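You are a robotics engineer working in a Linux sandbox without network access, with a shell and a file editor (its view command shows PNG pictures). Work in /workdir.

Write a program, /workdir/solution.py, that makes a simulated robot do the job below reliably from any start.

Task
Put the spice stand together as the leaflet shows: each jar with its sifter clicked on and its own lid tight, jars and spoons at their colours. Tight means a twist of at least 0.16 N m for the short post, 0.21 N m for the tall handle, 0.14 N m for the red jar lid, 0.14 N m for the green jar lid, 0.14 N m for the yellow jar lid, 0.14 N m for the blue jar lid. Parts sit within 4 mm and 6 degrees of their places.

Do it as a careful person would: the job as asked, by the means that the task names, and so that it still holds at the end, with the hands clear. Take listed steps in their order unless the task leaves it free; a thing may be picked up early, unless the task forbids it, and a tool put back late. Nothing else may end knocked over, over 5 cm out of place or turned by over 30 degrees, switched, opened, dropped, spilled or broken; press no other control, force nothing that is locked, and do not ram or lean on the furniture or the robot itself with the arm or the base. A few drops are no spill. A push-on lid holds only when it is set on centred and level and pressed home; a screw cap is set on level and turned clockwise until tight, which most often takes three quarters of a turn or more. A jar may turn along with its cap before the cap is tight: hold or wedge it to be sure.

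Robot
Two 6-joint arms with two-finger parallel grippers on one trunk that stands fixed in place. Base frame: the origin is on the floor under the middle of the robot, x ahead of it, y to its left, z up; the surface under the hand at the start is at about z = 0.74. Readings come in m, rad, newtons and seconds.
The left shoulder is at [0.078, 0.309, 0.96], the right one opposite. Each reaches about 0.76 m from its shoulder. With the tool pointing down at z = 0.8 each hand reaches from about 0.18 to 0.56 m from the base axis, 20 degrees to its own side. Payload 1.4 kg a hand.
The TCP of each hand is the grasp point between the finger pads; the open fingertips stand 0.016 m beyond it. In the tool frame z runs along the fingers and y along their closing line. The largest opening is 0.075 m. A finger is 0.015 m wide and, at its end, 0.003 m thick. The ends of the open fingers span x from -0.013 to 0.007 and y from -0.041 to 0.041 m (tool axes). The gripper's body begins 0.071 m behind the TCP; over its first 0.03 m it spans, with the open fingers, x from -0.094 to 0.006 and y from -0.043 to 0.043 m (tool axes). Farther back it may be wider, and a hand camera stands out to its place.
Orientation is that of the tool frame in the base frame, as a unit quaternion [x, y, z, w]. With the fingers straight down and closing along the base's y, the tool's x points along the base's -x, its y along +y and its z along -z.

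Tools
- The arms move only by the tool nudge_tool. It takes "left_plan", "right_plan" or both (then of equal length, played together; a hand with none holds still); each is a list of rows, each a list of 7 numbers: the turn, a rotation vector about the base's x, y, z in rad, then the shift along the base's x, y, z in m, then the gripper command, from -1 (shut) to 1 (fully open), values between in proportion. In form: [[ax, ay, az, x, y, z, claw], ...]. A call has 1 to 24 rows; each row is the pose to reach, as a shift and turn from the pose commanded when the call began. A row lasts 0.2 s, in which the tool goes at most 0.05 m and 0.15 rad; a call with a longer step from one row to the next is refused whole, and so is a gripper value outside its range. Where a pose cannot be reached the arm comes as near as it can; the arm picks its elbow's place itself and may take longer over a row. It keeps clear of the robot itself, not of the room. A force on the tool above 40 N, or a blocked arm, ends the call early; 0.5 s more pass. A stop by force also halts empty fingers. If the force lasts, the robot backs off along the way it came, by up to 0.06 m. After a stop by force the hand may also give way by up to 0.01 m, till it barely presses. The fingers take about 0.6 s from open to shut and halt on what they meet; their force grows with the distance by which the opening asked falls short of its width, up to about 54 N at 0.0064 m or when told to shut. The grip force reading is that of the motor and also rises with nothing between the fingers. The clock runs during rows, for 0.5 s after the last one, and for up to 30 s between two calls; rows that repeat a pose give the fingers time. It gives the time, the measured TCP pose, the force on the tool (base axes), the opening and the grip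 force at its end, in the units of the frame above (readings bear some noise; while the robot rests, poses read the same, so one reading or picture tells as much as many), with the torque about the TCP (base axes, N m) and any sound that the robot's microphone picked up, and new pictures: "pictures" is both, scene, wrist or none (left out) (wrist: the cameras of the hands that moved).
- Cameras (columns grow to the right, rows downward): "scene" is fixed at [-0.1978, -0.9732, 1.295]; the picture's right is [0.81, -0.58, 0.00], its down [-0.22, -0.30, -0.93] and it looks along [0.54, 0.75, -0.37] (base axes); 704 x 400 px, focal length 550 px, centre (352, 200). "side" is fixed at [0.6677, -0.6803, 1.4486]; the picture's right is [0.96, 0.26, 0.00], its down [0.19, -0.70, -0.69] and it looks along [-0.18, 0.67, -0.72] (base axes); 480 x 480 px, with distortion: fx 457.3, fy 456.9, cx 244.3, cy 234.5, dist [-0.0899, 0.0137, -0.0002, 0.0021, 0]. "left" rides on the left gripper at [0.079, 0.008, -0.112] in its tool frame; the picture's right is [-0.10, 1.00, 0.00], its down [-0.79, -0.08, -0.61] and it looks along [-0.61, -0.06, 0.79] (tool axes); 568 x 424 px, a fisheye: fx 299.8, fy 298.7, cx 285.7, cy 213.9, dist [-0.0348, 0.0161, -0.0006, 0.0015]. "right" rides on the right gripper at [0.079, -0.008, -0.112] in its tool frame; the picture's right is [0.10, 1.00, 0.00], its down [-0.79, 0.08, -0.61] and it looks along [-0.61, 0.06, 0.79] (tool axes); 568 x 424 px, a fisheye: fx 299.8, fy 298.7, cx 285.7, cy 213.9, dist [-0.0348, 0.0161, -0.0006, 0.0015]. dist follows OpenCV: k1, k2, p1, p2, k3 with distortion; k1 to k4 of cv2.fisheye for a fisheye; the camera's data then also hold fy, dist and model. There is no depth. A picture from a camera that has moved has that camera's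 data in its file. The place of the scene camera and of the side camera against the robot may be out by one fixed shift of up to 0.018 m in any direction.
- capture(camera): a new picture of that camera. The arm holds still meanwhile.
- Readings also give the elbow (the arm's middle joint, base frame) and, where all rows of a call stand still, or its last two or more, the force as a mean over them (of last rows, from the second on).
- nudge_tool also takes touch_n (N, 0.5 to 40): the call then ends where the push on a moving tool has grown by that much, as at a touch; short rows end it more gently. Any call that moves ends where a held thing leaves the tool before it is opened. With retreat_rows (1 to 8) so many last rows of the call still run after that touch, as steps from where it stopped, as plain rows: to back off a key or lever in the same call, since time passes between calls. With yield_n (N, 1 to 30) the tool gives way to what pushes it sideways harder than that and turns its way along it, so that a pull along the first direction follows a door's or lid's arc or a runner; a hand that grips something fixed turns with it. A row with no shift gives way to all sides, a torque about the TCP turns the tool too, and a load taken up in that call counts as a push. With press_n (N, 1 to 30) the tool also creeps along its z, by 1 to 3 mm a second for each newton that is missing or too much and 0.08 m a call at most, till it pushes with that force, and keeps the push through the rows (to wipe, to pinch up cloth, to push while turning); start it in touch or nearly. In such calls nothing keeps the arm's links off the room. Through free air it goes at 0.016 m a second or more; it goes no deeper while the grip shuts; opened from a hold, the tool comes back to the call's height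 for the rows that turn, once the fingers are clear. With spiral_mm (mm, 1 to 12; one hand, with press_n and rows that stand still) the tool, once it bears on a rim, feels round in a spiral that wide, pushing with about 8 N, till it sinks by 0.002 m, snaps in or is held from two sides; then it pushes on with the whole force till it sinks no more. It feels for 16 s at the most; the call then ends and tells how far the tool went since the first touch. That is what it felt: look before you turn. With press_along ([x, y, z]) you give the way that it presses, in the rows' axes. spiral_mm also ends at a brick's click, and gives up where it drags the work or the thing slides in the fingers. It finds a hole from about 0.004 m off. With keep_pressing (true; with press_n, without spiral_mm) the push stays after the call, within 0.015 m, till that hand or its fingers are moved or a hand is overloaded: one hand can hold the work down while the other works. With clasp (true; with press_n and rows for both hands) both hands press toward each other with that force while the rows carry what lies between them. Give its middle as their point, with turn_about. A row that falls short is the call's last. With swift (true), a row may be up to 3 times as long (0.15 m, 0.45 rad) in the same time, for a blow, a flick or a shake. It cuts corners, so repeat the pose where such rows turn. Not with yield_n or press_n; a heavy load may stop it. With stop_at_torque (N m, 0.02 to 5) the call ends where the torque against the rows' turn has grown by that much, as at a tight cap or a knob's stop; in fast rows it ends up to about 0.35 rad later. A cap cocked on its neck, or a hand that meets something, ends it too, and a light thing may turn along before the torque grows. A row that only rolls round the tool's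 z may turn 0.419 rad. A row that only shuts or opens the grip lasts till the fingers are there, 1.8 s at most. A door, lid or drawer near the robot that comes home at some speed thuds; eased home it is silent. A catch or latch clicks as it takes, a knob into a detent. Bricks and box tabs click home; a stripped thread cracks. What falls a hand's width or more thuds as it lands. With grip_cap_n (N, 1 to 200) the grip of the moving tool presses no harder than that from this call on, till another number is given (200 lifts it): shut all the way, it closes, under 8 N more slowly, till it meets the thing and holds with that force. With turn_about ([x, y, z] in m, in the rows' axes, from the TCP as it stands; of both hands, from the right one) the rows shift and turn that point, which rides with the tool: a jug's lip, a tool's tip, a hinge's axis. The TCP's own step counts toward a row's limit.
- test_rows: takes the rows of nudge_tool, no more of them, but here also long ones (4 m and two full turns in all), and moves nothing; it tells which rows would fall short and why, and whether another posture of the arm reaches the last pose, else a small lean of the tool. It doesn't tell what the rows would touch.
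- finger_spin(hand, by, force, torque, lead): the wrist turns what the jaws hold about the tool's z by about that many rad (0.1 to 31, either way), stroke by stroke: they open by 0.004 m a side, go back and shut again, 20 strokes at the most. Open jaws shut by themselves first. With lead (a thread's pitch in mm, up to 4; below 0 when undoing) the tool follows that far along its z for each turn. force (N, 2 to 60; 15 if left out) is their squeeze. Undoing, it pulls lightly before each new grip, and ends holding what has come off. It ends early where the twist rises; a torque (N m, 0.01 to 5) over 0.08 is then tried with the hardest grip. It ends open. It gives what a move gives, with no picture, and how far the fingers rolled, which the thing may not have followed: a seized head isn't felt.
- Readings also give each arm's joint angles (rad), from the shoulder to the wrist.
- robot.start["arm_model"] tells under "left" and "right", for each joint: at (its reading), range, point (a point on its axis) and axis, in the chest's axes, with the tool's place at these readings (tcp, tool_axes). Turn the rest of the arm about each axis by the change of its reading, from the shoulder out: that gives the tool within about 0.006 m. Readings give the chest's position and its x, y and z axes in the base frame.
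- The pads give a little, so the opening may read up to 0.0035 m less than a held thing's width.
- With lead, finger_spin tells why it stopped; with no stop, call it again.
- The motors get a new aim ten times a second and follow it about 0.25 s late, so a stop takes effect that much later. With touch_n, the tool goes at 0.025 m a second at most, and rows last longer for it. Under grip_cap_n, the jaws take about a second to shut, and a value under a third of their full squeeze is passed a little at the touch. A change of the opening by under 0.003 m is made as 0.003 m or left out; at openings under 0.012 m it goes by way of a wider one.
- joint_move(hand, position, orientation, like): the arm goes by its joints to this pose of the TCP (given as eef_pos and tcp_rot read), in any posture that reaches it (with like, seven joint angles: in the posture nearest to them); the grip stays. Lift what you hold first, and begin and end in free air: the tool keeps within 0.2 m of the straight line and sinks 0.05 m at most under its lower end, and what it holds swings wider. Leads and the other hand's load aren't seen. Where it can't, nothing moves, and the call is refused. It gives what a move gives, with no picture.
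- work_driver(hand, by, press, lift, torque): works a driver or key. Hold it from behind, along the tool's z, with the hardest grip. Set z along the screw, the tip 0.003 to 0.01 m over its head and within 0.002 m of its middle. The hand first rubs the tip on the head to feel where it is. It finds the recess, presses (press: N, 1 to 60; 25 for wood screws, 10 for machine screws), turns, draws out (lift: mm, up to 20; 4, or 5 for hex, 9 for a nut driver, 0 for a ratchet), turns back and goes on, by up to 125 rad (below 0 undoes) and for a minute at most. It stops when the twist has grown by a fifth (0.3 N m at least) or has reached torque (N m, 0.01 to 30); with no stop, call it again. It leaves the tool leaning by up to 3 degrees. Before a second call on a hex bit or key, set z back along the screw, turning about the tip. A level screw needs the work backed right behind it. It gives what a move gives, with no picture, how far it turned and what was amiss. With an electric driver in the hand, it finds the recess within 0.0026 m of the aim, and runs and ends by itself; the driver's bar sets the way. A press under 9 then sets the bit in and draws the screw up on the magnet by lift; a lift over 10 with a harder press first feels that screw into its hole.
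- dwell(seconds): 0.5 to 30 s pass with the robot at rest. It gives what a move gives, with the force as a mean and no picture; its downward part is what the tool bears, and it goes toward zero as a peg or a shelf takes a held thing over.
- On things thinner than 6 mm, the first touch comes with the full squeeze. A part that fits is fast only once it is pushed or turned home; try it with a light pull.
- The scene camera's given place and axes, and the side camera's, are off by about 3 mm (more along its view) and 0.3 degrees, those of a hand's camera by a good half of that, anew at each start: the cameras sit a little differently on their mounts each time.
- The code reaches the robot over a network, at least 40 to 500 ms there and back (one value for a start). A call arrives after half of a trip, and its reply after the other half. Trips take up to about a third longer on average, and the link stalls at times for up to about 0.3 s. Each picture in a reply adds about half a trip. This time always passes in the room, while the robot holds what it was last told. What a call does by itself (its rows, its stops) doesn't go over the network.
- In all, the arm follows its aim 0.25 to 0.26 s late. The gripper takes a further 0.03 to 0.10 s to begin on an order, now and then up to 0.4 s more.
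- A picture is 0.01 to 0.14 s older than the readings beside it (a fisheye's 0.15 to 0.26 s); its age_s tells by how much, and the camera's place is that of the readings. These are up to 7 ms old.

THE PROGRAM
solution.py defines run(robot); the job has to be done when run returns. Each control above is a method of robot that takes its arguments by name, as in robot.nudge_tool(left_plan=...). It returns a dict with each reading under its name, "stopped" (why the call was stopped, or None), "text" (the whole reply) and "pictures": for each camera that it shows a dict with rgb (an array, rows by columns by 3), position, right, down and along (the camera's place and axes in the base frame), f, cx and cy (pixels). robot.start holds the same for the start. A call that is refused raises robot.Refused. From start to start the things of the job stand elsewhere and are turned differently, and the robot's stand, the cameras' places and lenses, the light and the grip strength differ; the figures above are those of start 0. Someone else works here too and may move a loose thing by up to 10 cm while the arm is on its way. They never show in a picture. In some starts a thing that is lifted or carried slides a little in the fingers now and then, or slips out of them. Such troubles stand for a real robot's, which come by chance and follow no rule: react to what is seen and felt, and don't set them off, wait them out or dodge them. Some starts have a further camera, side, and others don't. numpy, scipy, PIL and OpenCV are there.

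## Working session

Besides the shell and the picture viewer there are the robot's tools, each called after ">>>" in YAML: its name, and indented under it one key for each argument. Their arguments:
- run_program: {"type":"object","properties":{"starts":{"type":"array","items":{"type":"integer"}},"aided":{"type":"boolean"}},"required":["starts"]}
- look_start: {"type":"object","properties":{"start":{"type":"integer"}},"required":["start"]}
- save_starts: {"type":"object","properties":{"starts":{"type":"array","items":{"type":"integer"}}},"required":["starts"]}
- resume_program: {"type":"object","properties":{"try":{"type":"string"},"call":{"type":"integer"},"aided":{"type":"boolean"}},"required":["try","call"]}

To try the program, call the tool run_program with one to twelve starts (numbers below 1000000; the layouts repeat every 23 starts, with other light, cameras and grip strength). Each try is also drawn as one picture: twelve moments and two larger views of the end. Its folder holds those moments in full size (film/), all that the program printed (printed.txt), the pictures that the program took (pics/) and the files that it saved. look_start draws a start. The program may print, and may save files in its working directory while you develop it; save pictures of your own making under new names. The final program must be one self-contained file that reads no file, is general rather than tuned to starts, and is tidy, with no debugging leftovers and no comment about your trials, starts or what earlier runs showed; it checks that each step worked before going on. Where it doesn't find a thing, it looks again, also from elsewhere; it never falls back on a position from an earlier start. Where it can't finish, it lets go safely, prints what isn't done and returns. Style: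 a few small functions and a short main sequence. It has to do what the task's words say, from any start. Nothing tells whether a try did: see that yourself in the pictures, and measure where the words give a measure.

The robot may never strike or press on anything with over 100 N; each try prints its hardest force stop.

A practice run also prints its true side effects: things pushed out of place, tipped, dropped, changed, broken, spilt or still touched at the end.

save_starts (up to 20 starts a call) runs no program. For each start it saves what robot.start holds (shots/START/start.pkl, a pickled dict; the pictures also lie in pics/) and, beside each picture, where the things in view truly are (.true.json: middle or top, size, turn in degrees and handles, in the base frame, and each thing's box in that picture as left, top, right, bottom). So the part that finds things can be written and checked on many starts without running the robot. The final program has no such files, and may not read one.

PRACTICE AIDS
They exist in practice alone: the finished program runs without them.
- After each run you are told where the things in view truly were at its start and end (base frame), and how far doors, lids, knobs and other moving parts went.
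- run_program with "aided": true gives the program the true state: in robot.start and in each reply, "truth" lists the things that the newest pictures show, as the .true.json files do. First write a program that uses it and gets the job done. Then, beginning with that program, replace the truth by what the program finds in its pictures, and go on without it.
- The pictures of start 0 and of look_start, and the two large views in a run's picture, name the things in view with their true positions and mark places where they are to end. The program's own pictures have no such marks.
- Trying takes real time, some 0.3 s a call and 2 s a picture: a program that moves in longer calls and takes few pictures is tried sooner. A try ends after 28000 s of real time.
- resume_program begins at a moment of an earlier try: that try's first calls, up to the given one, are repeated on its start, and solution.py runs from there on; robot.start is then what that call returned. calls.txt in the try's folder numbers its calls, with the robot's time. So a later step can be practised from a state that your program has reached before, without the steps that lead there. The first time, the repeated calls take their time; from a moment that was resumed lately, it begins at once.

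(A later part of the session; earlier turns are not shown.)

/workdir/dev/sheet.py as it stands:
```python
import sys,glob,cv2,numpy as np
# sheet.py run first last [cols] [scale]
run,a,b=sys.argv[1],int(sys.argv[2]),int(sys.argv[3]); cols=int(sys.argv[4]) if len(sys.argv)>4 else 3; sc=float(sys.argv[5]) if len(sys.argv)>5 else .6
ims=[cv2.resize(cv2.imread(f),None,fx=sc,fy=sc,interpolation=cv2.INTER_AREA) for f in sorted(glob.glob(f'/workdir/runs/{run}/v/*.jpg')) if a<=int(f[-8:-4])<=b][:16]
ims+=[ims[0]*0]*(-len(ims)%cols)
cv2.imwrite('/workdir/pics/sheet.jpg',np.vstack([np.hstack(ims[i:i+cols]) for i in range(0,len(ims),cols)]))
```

>>> run_program:
  starts: [138,139,140,141,142,143,144,145,146,147,148,149]

```text
start 138: the program ran to its end; ended at 3035 s after 1554 calls; force stops 0; side effects: none; picture: runs/053_start138/film.png
truly, at the start (base frame, m): spice stand base middle [0.499, -0.066, 0.754], turned -89.0 degrees; holder plate middle [0.664, 0.133, 0.763], turned -87.0 degrees; paprika spice jar middle [0.364, -0.202, 0.785], turned 170.0 degrees; red measuring spoon middle [0.369, 0.142, 0.746], turned -170.0 degrees; sage spice jar middle [0.476, -0.197, 0.785], turned -96.0 degrees; green measuring spoon middle [0.432, 0.171, 0.746], turned -176.0 degrees; mustard spice jar middle [0.598, -0.253, 0.785], turned -66.0 degrees; yellow measuring spoon middle [0.493, 0.155, 0.745], turned 179.0 degrees; allspice spice jar middle [0.63, -0.095, 0.785], turned -21.0 degrees; blue measuring spoon middle [0.54, 0.166, 0.745], turned 168.0 degrees; short post middle [0.728, -0.205, 0.753], turned -90.0 degrees; tall handle middle [0.718, -0.025, 0.753], turned 13.0 degrees; white sifter middle [0.372, 0.044, 0.744], turned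 -84.0 degrees; red jar lid middle [0.588, -0.339, 0.75], turned -97.0 degrees; white sifter middle [0.45, 0.058, 0.744], turned 82.0 degrees; green jar lid middle [0.696, -0.314, 0.75], turned -90.0 degrees
truly, at the end (base frame, m): spice stand base middle [0.442, -0.064, 0.754], turned -107.0 degrees; holder plate middle [0.443, -0.063, 0.807], turned -146.0 degrees; paprika spice jar middle [0.432, -0.113, 0.801], turned 161.0 degrees; red measuring spoon middle [0.391, -0.098, 0.812], turned -56.0 degrees; sage spice jar middle [0.491, -0.073, 0.801], turned -69.0 degrees; green measuring spoon middle [0.478, -0.118, 0.809], turned 34.0 degrees; mustard spice jar middle [0.452, -0.013, 0.801], turned -71.0 degrees; yellow measuring spoon middle [0.498, -0.026, 0.806], turned 125.0 degrees; allspice spice jar middle [0.393, -0.055, 0.801], turned -88.0 degrees; blue measuring spoon middle [0.405, -0.008, 0.804], turned -146.0 degrees; short post middle [0.442, -0.064, 0.786], turned 80.0 degrees; tall handle middle [0.442, -0.064, 0.853], turned 116.0 degrees; white sifter middle [0.393, -0.055, 0.845], turned 172.0 degrees; red jar lid middle [0.432, -0.113, 0.842], turned 179.0 degrees; white sifter middle [0.452, -0.013, 0.845], turned 57.0 degrees; green jar lid middle [0.491, -0.073, 0.842], turned 41.0 degrees
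[1554 3035s] END real 6192 cpu 149 pics 735 moves 5285 MB 268

start 139: the program ran to its end; ended at 4318 s after 1979 calls; force stops 0; side effects: none; picture: runs/053_start139/film.png
truly, at the start (base frame, m): spice stand base middle [0.532, -0.086, 0.754], turned -96.0 degrees; holder plate middle [0.65, 0.122, 0.763], turned -85.0 degrees; paprika spice jar middle [0.384, -0.142, 0.785], turned 80.0 degrees; red measuring spoon middle [0.38, 0.157, 0.746], turned -180.0 degrees; sage spice jar middle [0.394, -0.226, 0.785], turned -111.0 degrees; green measuring spoon middle [0.43, 0.143, 0.746], turned -179.0 degrees; mustard spice jar middle [0.583, -0.223, 0.785], turned 74.0 degrees; yellow measuring spoon middle [0.497, 0.165, 0.745], turned 180.0 degrees; allspice spice jar middle [0.669, -0.14, 0.785], turned 174.0 degrees; blue measuring spoon middle [0.535, 0.165, 0.745], turned 180.0 degrees; short post middle [0.668, -0.253, 0.753], turned 131.0 degrees; tall handle middle [0.372, -0.047, 0.754], turned -10.0 degrees; white sifter middle [0.378, 0.041, 0.744], turned -168.0 degrees; red jar lid middle [0.584, -0.318, 0.75], turned 69.0 degrees; white sifter middle [0.445, 0.049, 0.744], turned 79.0 degrees; green jar lid middle [0.704, -0.346, 0.75], turned -90.0 degrees
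truly, at the end (base frame, m): spice stand base middle [0.461, -0.095, 0.754], turned -111.0 degrees; holder plate middle [0.462, -0.094, 0.807], turned -138.0 degrees; paprika spice jar middle [0.459, -0.145, 0.801], turned 19.0 degrees; red measuring spoon middle [0.415, -0.135, 0.812], turned -48.0 degrees; sage spice jar middle [0.511, -0.097, 0.801], turned -111.0 degrees; green measuring spoon middle [0.506, -0.141, 0.809], turned 41.0 degrees; mustard spice jar middle [0.465, -0.045, 0.801], turned 12.0 degrees; yellow measuring spoon middle [0.511, -0.049, 0.806], turned 133.0 degrees; allspice spice jar middle [0.412, -0.09, 0.801], turned 161.0 degrees; blue measuring spoon middle [0.416, -0.045, 0.804], turned -139.0 degrees; short post middle [0.461, -0.095, 0.786], turned -10.0 degrees; tall handle middle [0.461, -0.095, 0.853], turned -165.0 degrees; white sifter middle [0.412, -0.09, 0.845], turned 162.0 degrees; red jar lid middle [0.459, -0.145, 0.842], turned -40.0 degrees; white sifter middle [0.459, -0.145, 0.845], turned 149.0 degrees; green jar lid middle [0.511, -0.097, 0.842], turned 59.0 degrees
[217 512s] TROUBLE the post meets something
[398 962s] TROUBLE the post does not enter its seat
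[1979 4318s] END real 8391 cpu 177 pics 1035 moves 7155 MB 250

start 140: the simulator could not run this start; take another

start 141: the program ran to its end; ended at 2999 s after 1609 calls; force stops 0; side effects: none; picture: runs/053_start141/film.png
truly, at the start (base frame, m): spice stand base middle [0.458, -0.016, 0.754], turned 177.0 degrees; holder plate middle [0.68, 0.173, 0.763], turned -93.0 degrees; paprika spice jar middle [0.394, -0.178, 0.785], turned -97.0 degrees; red measuring spoon middle [0.374, 0.198, 0.746], turned 175.0 degrees; sage spice jar middle [0.54, -0.203, 0.785], turned -83.0 degrees; green measuring spoon middle [0.437, 0.21, 0.746], turned 180.0 degrees; mustard spice jar middle [0.609, -0.112, 0.785], turned -9.0 degrees; yellow measuring spoon middle [0.486, 0.19, 0.745], turned 171.0 degrees; allspice spice jar middle [0.71, -0.112, 0.785], turned -97.0 degrees; blue measuring spoon middle [0.547, 0.22, 0.745], turned -172.0 degrees; short post middle [0.64, -0.015, 0.753], turned -180.0 degrees; tall handle middle [0.682, 0.042, 0.753], turned -98.0 degrees; white sifter middle [0.38, 0.105, 0.744], turned 90.0 degrees; red jar lid middle [0.595, -0.275, 0.75], turned 17.0 degrees; white sifter middle [0.444, 0.105, 0.744], turned 90.0 degrees; green jar lid middle [0.73, -0.252, 0.75], turned -89.0 degrees
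truly, at the end (base frame, m): spice stand base middle [0.416, -0.039, 0.754], turned -179.0 degrees; holder plate middle [0.416, -0.039, 0.807], turned -152.0 degrees; paprika spice jar middle [0.401, -0.087, 0.801], turned -140.0 degrees; red measuring spoon middle [0.361, -0.069, 0.812], turned -62.0 degrees; sage spice jar middle [0.464, -0.053, 0.801], turned 24.0 degrees; green measuring spoon middle [0.447, -0.097, 0.809], turned 29.0 degrees; mustard spice jar middle [0.43, 0.01, 0.801], turned -92.0 degrees; yellow measuring spoon middle [0.474, -0.008, 0.806], turned 121.0 degrees; allspice spice jar middle [0.367, -0.026, 0.801], turned -128.0 degrees; blue measuring spoon middle [0.383, 0.02, 0.804], turned -151.0 degrees; short post middle [0.416, -0.039, 0.786], turned -47.0 degrees; tall handle middle [0.416, -0.039, 0.853], turned -177.0 degrees; white sifter middle [0.367, -0.026, 0.845], turned 33.0 degrees; red jar lid middle [0.401, -0.087, 0.842], turned -126.0 degrees; white sifter middle [0.401, -0.087, 0.845], turned 81.0 degrees; green jar lid middle [0.464, -0.053, 0.842], turned 140.0 degrees
[1609 2998s] END real 6422 cpu 135 pics 696 moves 5575 MB 258

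start 142: the program ran to its end; ended at 1571 s after 730 calls; force stops 0; side effects: none; picture: runs/053_start142/film.png
truly, at the start (base frame, m): spice stand base middle [0.462, 0.019, 0.754], turned 48.0 degrees; holder plate middle [0.405, 0.229, 0.763], turned -44.0 degrees; paprika spice jar middle [0.377, -0.134, 0.785], turned -42.0 degrees; red measuring spoon middle [0.196, 0.056, 0.746], turned -134.0 degrees; sage spice jar middle [0.438, -0.175, 0.785], turned 0.0 degrees; green measuring spoon middle [0.225, 0.108, 0.746], turned -134.0 degrees; mustard spice jar middle [0.541, -0.103, 0.785], turned -69.0 degrees; yellow measuring spoon middle [0.271, 0.132, 0.745], turned -134.0 degrees; allspice spice jar middle [0.645, 0.0, 0.785], turned 75.0 degrees; blue measuring spoon middle [0.287, 0.172, 0.745], turned -133.0 degrees; short post middle [0.737, 0.036, 0.753], turned 71.0 degrees; tall handle middle [0.585, 0.105, 0.753], turned -13.0 degrees; white sifter middle [0.311, -0.061, 0.744], turned -16.0 degrees; red jar lid middle [0.653, -0.107, 0.75], turned 144.0 degrees; white sifter middle [0.305, 0.034, 0.744], turned 135.0 degrees; green jar lid middle [0.753, -0.045, 0.75], turned -39.0 degrees
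truly, at the end (base frame, m): spice stand base middle [0.416, 0.023, 0.754], turned 42.0 degrees; holder plate middle [0.406, 0.23, 0.763], turned -37.0 degrees; paprika spice jar middle [0.377, -0.134, 0.785], turned -42.0 degrees; red measuring spoon middle [0.196, 0.056, 0.746], turned -134.0 degrees; sage spice jar middle [0.438, -0.175, 0.785], turned 0.0 degrees; green measuring spoon middle [0.225, 0.108, 0.746], turned -134.0 degrees; mustard spice jar middle [0.454, -0.113, 0.785], turned -69.0 degrees; yellow measuring spoon middle [0.521, -0.174, 0.745], turned 40.0 degrees; allspice spice jar middle [0.568, -0.121, 0.785], turned 49.0 degrees; blue measuring spoon middle [0.267, 0.179, 0.745], turned 160.0 degrees; short post middle [0.801, 0.009, 0.753], turned 163.0 degrees; tall handle middle [0.585, 0.105, 0.753], turned -13.0 degrees; white sifter middle [0.311, -0.061, 0.744], turned -16.0 degrees; red jar lid middle [0.569, -0.043, 0.75], turned 123.0 degrees; white sifter middle [0.267, -0.012, 0.744], turned -105.0 degrees; green jar lid middle [0.787, -0.058, 0.75], turned -24.0 degrees
[600 1314s] TROUBLE no hand can bring the post to its place
[602 1317s] TROUBLE no hand can bring the post to its place
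[640 1390s] TROUBLE no hand can bring the post to its place
[642 1394s] TROUBLE no hand can bring the post to its place
[644 1400s] TROUBLE no hand can bring the post to its place
[646 1403s] TROUBLE no hand can bring the post to its place
[683 1474s] TROUBLE no hand can bring the post to its place
[685 1479s] TROUBLE no hand can bring the post to its place
[687 1482s] TROUBLE no hand can bring the post to its place
[725 1561s] TROUBLE no hand can bring the post to its place
[725 1561s] GAVE UP post
[730 1571s] END real 2296 cpu 157 pics 561 moves 1554 MB 274

start 143: the program ran to its end; ended at 4165 s after 2126 calls; force stops 0; side effects: none; picture: runs/053_start143/film.png
truly, at the start (base frame, m): spice stand base middle [0.451, -0.004, 0.754], turned -42.0 degrees; holder plate middle [0.414, 0.244, 0.763], turned -45.0 degrees; paprika spice jar middle [0.385, -0.132, 0.785], turned 7.0 degrees; red measuring spoon middle [0.233, 0.015, 0.746], turned -147.0 degrees; sage spice jar middle [0.496, -0.14, 0.785], turned -49.0 degrees; green measuring spoon middle [0.231, 0.104, 0.746], turned -135.0 degrees; mustard spice jar middle [0.556, -0.089, 0.785], turned -20.0 degrees; yellow measuring spoon middle [0.265, 0.147, 0.745], turned -130.0 degrees; allspice spice jar middle [0.637, -0.003, 0.785], turned -143.0 degrees; blue measuring spoon middle [0.317, 0.171, 0.745], turned -135.0 degrees; short post middle [0.576, 0.144, 0.753], turned -50.0 degrees; tall handle middle [0.436, -0.207, 0.753], turned 171.0 degrees; white sifter middle [0.292, -0.074, 0.744], turned 105.0 degrees; red jar lid middle [0.647, -0.147, 0.75], turned 137.0 degrees; white sifter middle [0.31, 0.035, 0.744], turned 135.0 degrees; green jar lid middle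 [0.683, -0.058, 0.75], turned 107.0 degrees
truly, at the end (base frame, m): spice stand base middle [0.416, 0.033, 0.754], turned -37.0 degrees; holder plate middle [0.417, 0.033, 0.807], turned -31.0 degrees; paprika spice jar middle [0.466, 0.046, 0.801], turned -160.0 degrees; red measuring spoon middle [0.471, 0.0, 0.812], turned 59.0 degrees; sage spice jar middle [0.405, 0.083, 0.801], turned -97.0 degrees; green measuring spoon middle [0.451, 0.088, 0.809], turned 149.0 degrees; mustard spice jar middle [0.367, 0.021, 0.801], turned -62.0 degrees; yellow measuring spoon middle [0.36, 0.067, 0.806], turned -121.0 degrees; allspice spice jar middle [0.43, -0.015, 0.801], turned -149.0 degrees; blue measuring spoon middle [0.382, -0.025, 0.804], turned -31.0 degrees; short post middle [0.416, 0.033, 0.786], turned 161.0 degrees; tall handle middle [0.416, 0.033, 0.853], turned -173.0 degrees; white sifter middle [0.466, 0.046, 0.845], turned 121.0 degrees; red jar lid middle [0.466, 0.046, 0.842], turned -86.0 degrees; white sifter middle [0.367, 0.021, 0.845], turned -33.0 degrees; green jar lid middle [0.405, 0.083, 0.842], turned -34.0 degrees
[505 1018s] TROUBLE the left arm was stopped
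[788 1575s] TROUBLE the right arm was stopped
[1619 3142s] TROUBLE the green lid does not enter its seat
[2126 4165s] END real 8724 cpu 220 pics 996 moves 7483 MB 295

start 144: the program ran to its end; ended at 3520 s after 1666 calls; force stops 0; side effects: none; picture: runs/053_start144/film.png
truly, at the start (base frame, m): spice stand base middle [0.486, -0.017, 0.754], turned -92.0 degrees; holder plate middle [0.69, 0.156, 0.763], turned -91.0 degrees; paprika spice jar middle [0.398, -0.204, 0.785], turned 97.0 degrees; red measuring spoon middle [0.377, 0.192, 0.746], turned -172.0 degrees; sage spice jar middle [0.466, -0.167, 0.785], turned -101.0 degrees; green measuring spoon middle [0.437, 0.21, 0.746], turned 180.0 degrees; mustard spice jar middle [0.544, -0.171, 0.785], turned -61.0 degrees; yellow measuring spoon middle [0.493, 0.22, 0.745], turned 178.0 degrees; allspice spice jar middle [0.717, -0.217, 0.785], turned -170.0 degrees; blue measuring spoon middle [0.57, 0.217, 0.745], turned -178.0 degrees; short post middle [0.622, -0.054, 0.753], turned 39.0 degrees; tall handle middle [0.725, -0.121, 0.753], turned -89.0 degrees; white sifter middle [0.355, -0.002, 0.744], turned -116.0 degrees; red jar lid middle [0.541, -0.271, 0.75], turned 141.0 degrees; white sifter middle [0.446, 0.109, 0.744], turned 91.0 degrees; green jar lid middle [0.626, -0.285, 0.75], turned -74.0 degrees
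truly, at the end (base frame, m): spice stand base middle [0.424, 0.015, 0.754], turned -106.0 degrees; holder plate middle [0.425, 0.014, 0.807], turned -117.0 degrees; paprika spice jar middle [0.439, -0.033, 0.801], turned -118.0 degrees; red measuring spoon middle [0.395, -0.042, 0.812], turned -26.0 degrees; sage spice jar middle [0.472, 0.03, 0.801], turned 144.0 degrees; green measuring spoon middle [0.483, -0.016, 0.809], turned 62.0 degrees; mustard spice jar middle [0.41, 0.063, 0.801], turned -139.0 degrees; yellow measuring spoon middle [0.456, 0.073, 0.806], turned 152.0 degrees; allspice spice jar middle [0.376, -0.001, 0.801], turned 104.0 degrees; blue measuring spoon middle [0.364, 0.044, 0.804], turned -117.0 degrees; short post middle [0.424, 0.015, 0.786], turned -113.0 degrees; tall handle middle [0.424, 0.015, 0.853], turned 120.0 degrees; white sifter middle [0.439, -0.033, 0.845], turned 169.0 degrees; red jar lid middle [0.439, -0.033, 0.842], turned 116.0 degrees; white sifter middle [0.41, 0.063, 0.845], turned -113.0 degrees; green jar lid middle [0.472, 0.03, 0.842], turned 95.0 degrees
[598 1293s] TROUBLE the right arm was stopped
[1666 3520s] END real 6842 cpu 158 pics 857 moves 5802 MB 285

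start 145: the program ran to its end; ended at 3302 s after 1819 calls; force stops 0; side effects: none; picture: runs/053_start145/film.png
truly, at the start (base frame, m): spice stand base middle [0.463, 0.003, 0.754], turned 5.0 degrees; holder plate middle [0.59, 0.224, 0.762], turned 94.0 degrees; paprika spice jar middle [0.281, -0.152, 0.785], turned -18.0 degrees; red measuring spoon middle [0.318, 0.238, 0.746], turned 170.0 degrees; sage spice jar middle [0.418, -0.125, 0.785], turned -89.0 degrees; green measuring spoon middle [0.391, 0.263, 0.746], turned 178.0 degrees; mustard spice jar middle [0.516, -0.157, 0.785], turned -88.0 degrees; yellow measuring spoon middle [0.44, 0.247, 0.745], turned 177.0 degrees; allspice spice jar middle [0.588, -0.178, 0.785], turned 132.0 degrees; blue measuring spoon middle [0.485, 0.265, 0.745], turned -180.0 degrees; short post middle [0.624, -0.098, 0.753], turned 160.0 degrees; tall handle middle [0.324, -0.01, 0.754], turned 176.0 degrees; white sifter middle [0.326, 0.059, 0.744], turned -6.0 degrees; red jar lid middle [0.51, -0.226, 0.75], turned -175.0 degrees; white sifter middle [0.322, 0.121, 0.744], turned 72.0 degrees; green jar lid middle [0.596, -0.249, 0.75], turned -6.0 degrees
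truly, at the end (base frame, m): spice stand base middle [0.413, 0.021, 0.754], turned -3.0 degrees; holder plate middle [0.414, 0.021, 0.807], turned 35.0 degrees; paprika spice jar middle [0.422, 0.072, 0.801], turned -38.0 degrees; red measuring spoon middle [0.466, 0.058, 0.812], turned 126.0 degrees; sage spice jar middle [0.364, 0.03, 0.801], turned -93.0 degrees; green measuring spoon middle [0.377, 0.074, 0.809], turned -144.0 degrees; mustard spice jar middle [0.407, -0.028, 0.801], turned 75.0 degrees; yellow measuring spoon middle [0.361, -0.018, 0.806], turned -54.0 degrees; allspice spice jar middle [0.464, 0.014, 0.801], turned -148.0 degrees; blue measuring spoon middle [0.454, -0.034, 0.804], turned 34.0 degrees; short post middle [0.413, 0.021, 0.786], turned 153.0 degrees; tall handle middle [0.413, 0.021, 0.853], turned 141.0 degrees; white sifter middle [0.422, 0.072, 0.845], turned -31.0 degrees; red jar lid middle [0.422, 0.072, 0.842], turned 60.0 degrees; white sifter middle [0.464, 0.014, 0.845], turned -32.0 degrees; green jar lid middle [0.364, 0.03, 0.842], turned 141.0 degrees
[762 1405s] TROUBLE something has been moved
[1819 3302s] END real 6571 cpu 162 pics 822 moves 5549 MB 261

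start 146: the program ran to its end; ended at 2827 s after 1470 calls; force stops 0; side effects: none; picture: runs/053_start146/film.png
truly, at the start (base frame, m): spice stand base middle [0.455, -0.075, 0.754], turned -90.0 degrees; holder plate middle [0.604, 0.124, 0.763], turned -93.0 degrees; paprika spice jar middle [0.33, -0.174, 0.785], turned 176.0 degrees; red measuring spoon middle [0.327, 0.164, 0.746], turned -172.0 degrees; sage spice jar middle [0.41, -0.212, 0.785], turned 175.0 degrees; green measuring spoon middle [0.387, 0.16, 0.746], turned 180.0 degrees; mustard spice jar middle [0.479, -0.206, 0.785], turned -97.0 degrees; yellow measuring spoon middle [0.435, 0.166, 0.745], turned -177.0 degrees; allspice spice jar middle [0.637, -0.148, 0.785], turned -77.0 degrees; blue measuring spoon middle [0.488, 0.168, 0.745], turned -179.0 degrees; short post middle [0.654, -0.055, 0.753], turned 97.0 degrees; tall handle middle [0.732, -0.295, 0.753], turned -94.0 degrees; white sifter middle [0.322, -0.022, 0.744], turned 119.0 degrees; red jar lid middle [0.512, -0.324, 0.75], turned 80.0 degrees; white sifter middle [0.383, 0.044, 0.744], turned 76.0 degrees; green jar lid middle [0.556, -0.224, 0.75], turned 83.0 degrees
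truly, at the end (base frame, m): spice stand base middle [0.455, -0.074, 0.754], turned -90.0 degrees; holder plate middle [0.455, -0.074, 0.807], turned -134.0 degrees; paprika spice jar middle [0.455, -0.124, 0.801], turned -7.0 degrees; red measuring spoon middle [0.412, -0.118, 0.812], turned -43.0 degrees; sage spice jar middle [0.504, -0.072, 0.801], turned 175.0 degrees; green measuring spoon middle [0.502, -0.119, 0.809], turned 46.0 degrees; mustard spice jar middle [0.455, -0.023, 0.801], turned -39.0 degrees; yellow measuring spoon middle [0.501, -0.026, 0.806], turned 136.0 degrees; allspice spice jar middle [0.405, -0.073, 0.801], turned -105.0 degrees; blue measuring spoon middle [0.407, -0.028, 0.804], turned -134.0 degrees; short post middle [0.455, -0.074, 0.786], turned 104.0 degrees; tall handle middle [0.455, -0.074, 0.853], turned -173.0 degrees; white sifter middle [0.455, -0.124, 0.845], turned 124.0 degrees; red jar lid middle [0.455, -0.124, 0.842], turned -14.0 degrees; white sifter middle [0.405, -0.073, 0.845], turned 9.0 degrees; green jar lid middle [0.504, -0.072, 0.842], turned -125.0 degrees
[1470 2827s] END real 5681 cpu 141 pics 657 moves 4845 MB 232

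start 147: the program ran to its end; ended at 3308 s after 1669 calls; force stops 0; side effects: none; picture: runs/053_start147/film.png
truly, at the start (base frame, m): spice stand base middle [0.472, -0.079, 0.754], turned 87.0 degrees; holder plate middle [0.615, 0.13, 0.763], turned -90.0 degrees; paprika spice jar middle [0.321, -0.254, 0.785], turned -111.0 degrees; red measuring spoon middle [0.33, 0.157, 0.746], turned -180.0 degrees; sage spice jar middle [0.319, -0.179, 0.785], turned -107.0 degrees; green measuring spoon middle [0.389, 0.151, 0.746], turned -172.0 degrees; mustard spice jar middle [0.42, -0.241, 0.785], turned -57.0 degrees; yellow measuring spoon middle [0.438, 0.163, 0.745], turned 180.0 degrees; allspice spice jar middle [0.643, -0.191, 0.785], turned -51.0 degrees; blue measuring spoon middle [0.483, 0.139, 0.745], turned -176.0 degrees; short post middle [0.627, -0.086, 0.753], turned 45.0 degrees; tall handle middle [0.668, -0.283, 0.753], turned -73.0 degrees; white sifter middle [0.34, -0.032, 0.744], turned -11.0 degrees; red jar lid middle [0.502, -0.284, 0.75], turned 102.0 degrees; white sifter middle [0.326, 0.059, 0.744], turned 102.0 degrees; green jar lid middle [0.577, -0.288, 0.75], turned 149.0 degrees
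truly, at the end (base frame, m): spice stand base middle [0.45, -0.093, 0.754], turned 87.0 degrees; holder plate middle [0.451, -0.093, 0.807], turned -129.0 degrees; paprika spice jar middle [0.455, -0.143, 0.801], turned 27.0 degrees; red measuring spoon middle [0.411, -0.142, 0.812], turned -39.0 degrees; sage spice jar middle [0.499, -0.088, 0.801], turned -42.0 degrees; green measuring spoon middle [0.501, -0.134, 0.809], turned 50.0 degrees; mustard spice jar middle [0.447, -0.043, 0.801], turned -8.0 degrees; yellow measuring spoon middle [0.493, -0.041, 0.806], turned 141.0 degrees; allspice spice jar middle [0.4, -0.097, 0.801], turned -89.0 degrees; blue measuring spoon middle [0.398, -0.051, 0.804], turned -129.0 degrees; short post middle [0.45, -0.093, 0.786], turned 68.0 degrees; tall handle middle [0.45, -0.093, 0.853], turned -51.0 degrees; white sifter middle [0.455, -0.143, 0.845], turned 56.0 degrees; red jar lid middle [0.455, -0.143, 0.842], turned 87.0 degrees; white sifter middle [0.4, -0.097, 0.845], turned 42.0 degrees; green jar lid middle [0.499, -0.088, 0.842], turned -56.0 degrees
[108 260s] TROUBLE something has been moved
[617 1270s] TROUBLE the right arm was stopped
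[1669 3308s] END real 6674 cpu 174 pics 851 moves 5611 MB 262

start 148: the program ran to its end; ended at 3446 s after 1592 calls; force stops 0; side effects: none; picture: runs/053_start148/film.png
truly, at the start (base frame, m): spice stand base middle [0.505, -0.025, 0.754], turned -90.0 degrees; holder plate middle [0.678, 0.175, 0.763], turned -93.0 degrees; paprika spice jar middle [0.394, -0.17, 0.785], turned -128.0 degrees; red measuring spoon middle [0.364, 0.197, 0.746], turned -177.0 degrees; sage spice jar middle [0.473, -0.214, 0.785], turned -80.0 degrees; green measuring spoon middle [0.43, 0.218, 0.746], turned 167.0 degrees; mustard spice jar middle [0.545, -0.159, 0.785], turned -81.0 degrees; yellow measuring spoon middle [0.488, 0.213, 0.745], turned 180.0 degrees; allspice spice jar middle [0.633, -0.161, 0.785], turned -178.0 degrees; blue measuring spoon middle [0.551, 0.22, 0.745], turned 180.0 degrees; short post middle [0.685, -0.044, 0.753], turned -143.0 degrees; tall handle middle [0.625, -0.012, 0.753], turned -18.0 degrees; white sifter middle [0.372, 0.038, 0.744], turned 176.0 degrees; red jar lid middle [0.54, -0.231, 0.75], turned 84.0 degrees; white sifter middle [0.426, 0.115, 0.744], turned 96.0 degrees; green jar lid middle [0.641, -0.258, 0.75], turned 29.0 degrees
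truly, at the end (base frame, m): spice stand base middle [0.435, -0.021, 0.754], turned -97.0 degrees; holder plate middle [0.436, -0.021, 0.807], turned -123.0 degrees; paprika spice jar middle [0.446, -0.072, 0.801], turned 172.0 degrees; red measuring spoon middle [0.402, -0.075, 0.812], turned -32.0 degrees; sage spice jar middle [0.484, -0.01, 0.801], turned -84.0 degrees; green measuring spoon middle [0.491, -0.056, 0.809], turned 57.0 degrees; mustard spice jar middle [0.426, 0.028, 0.801], turned -12.0 degrees; yellow measuring spoon middle [0.472, 0.035, 0.806], turned 146.0 degrees; allspice spice jar middle [0.386, -0.031, 0.801], turned 162.0 degrees; blue measuring spoon middle [0.38, 0.015, 0.804], turned -123.0 degrees; short post middle [0.435, -0.021, 0.786], turned -71.0 degrees; tall handle middle [0.435, -0.021, 0.853], turned 76.0 degrees; white sifter middle [0.446, -0.072, 0.845], turned -94.0 degrees; red jar lid middle [0.446, -0.072, 0.842], turned -4.0 degrees; white sifter middle [0.386, -0.031, 0.845], turned 82.0 degrees; green jar lid middle [0.484, -0.01, 0.842], turned -154.0 degrees
[83 205s] TROUBLE something has been moved
[1353 2884s] TROUBLE the left arm was stopped
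[1592 3446s] END real 6815 cpu 145 pics 841 moves 5798 MB 269

start 149: the program ran to its end; ended at 4241 s after 1913 calls; force stops 0; side effects: none; picture: runs/053_start149/film.png
truly, at the start (base frame, m): spice stand base middle [0.507, 0.089, 0.754], turned -47.0 degrees; holder plate middle [0.374, 0.247, 0.761], turned -52.0 degrees; paprika spice jar middle [0.438, -0.104, 0.785], turned 74.0 degrees; red measuring spoon middle [0.203, 0.087, 0.746], turned -134.0 degrees; sage spice jar middle [0.534, -0.073, 0.785], turned -54.0 degrees; green measuring spoon middle [0.272, 0.188, 0.746], turned -129.0 degrees; mustard spice jar middle [0.594, -0.022, 0.785], turned -40.0 degrees; yellow measuring spoon middle [0.302, 0.23, 0.745], turned -129.0 degrees; allspice spice jar middle [0.681, -0.008, 0.785], turned -56.0 degrees; blue measuring spoon middle [0.33, 0.268, 0.745], turned -129.0 degrees; short post middle [0.646, 0.113, 0.753], turned -42.0 degrees; tall handle middle [0.402, -0.006, 0.753], turned -86.0 degrees; white sifter middle [0.298, 0.003, 0.744], turned 130.0 degrees; red jar lid middle [0.641, -0.074, 0.75], turned 133.0 degrees; white sifter middle [0.333, 0.092, 0.744], turned 134.0 degrees; green jar lid middle [0.738, 0.072, 0.75], turned -157.0 degrees
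truly, at the end (base frame, m): spice stand base middle [0.439, 0.075, 0.754], turned -63.0 degrees; holder plate middle [0.44, 0.076, 0.807], turned -128.0 degrees; paprika spice jar middle [0.445, 0.027, 0.801], turned 130.0 degrees; red measuring spoon middle [0.401, 0.027, 0.812], turned -37.0 degrees; sage spice jar middle [0.489, 0.083, 0.801], turned -161.0 degrees; green measuring spoon middle [0.49, 0.035, 0.809], turned 52.0 degrees; mustard spice jar middle [0.434, 0.127, 0.801], turned -36.0 degrees; yellow measuring spoon middle [0.481, 0.128, 0.806], turned 142.0 degrees; allspice spice jar middle [0.39, 0.071, 0.801], turned -56.0 degrees; blue measuring spoon middle [0.387, 0.117, 0.804], turned -130.0 degrees; short post middle [0.439, 0.075, 0.786], turned -136.0 degrees; tall handle middle [0.439, 0.075, 0.853], turned 117.0 degrees; white sifter middle [0.489, 0.083, 0.845], turned 170.0 degrees; red jar lid middle [0.445, 0.027, 0.842], turned -36.0 degrees; white sifter middle [0.39, 0.071, 0.845], turned 162.0 degrees; green jar lid middle [0.489, 0.083, 0.842], turned -73.0 degrees
[1667 3650s] TROUBLE the green spoon does not enter its seat
[1913 4241s] END real 8622 cpu 191 pics 1032 moves 7376 MB 255
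```

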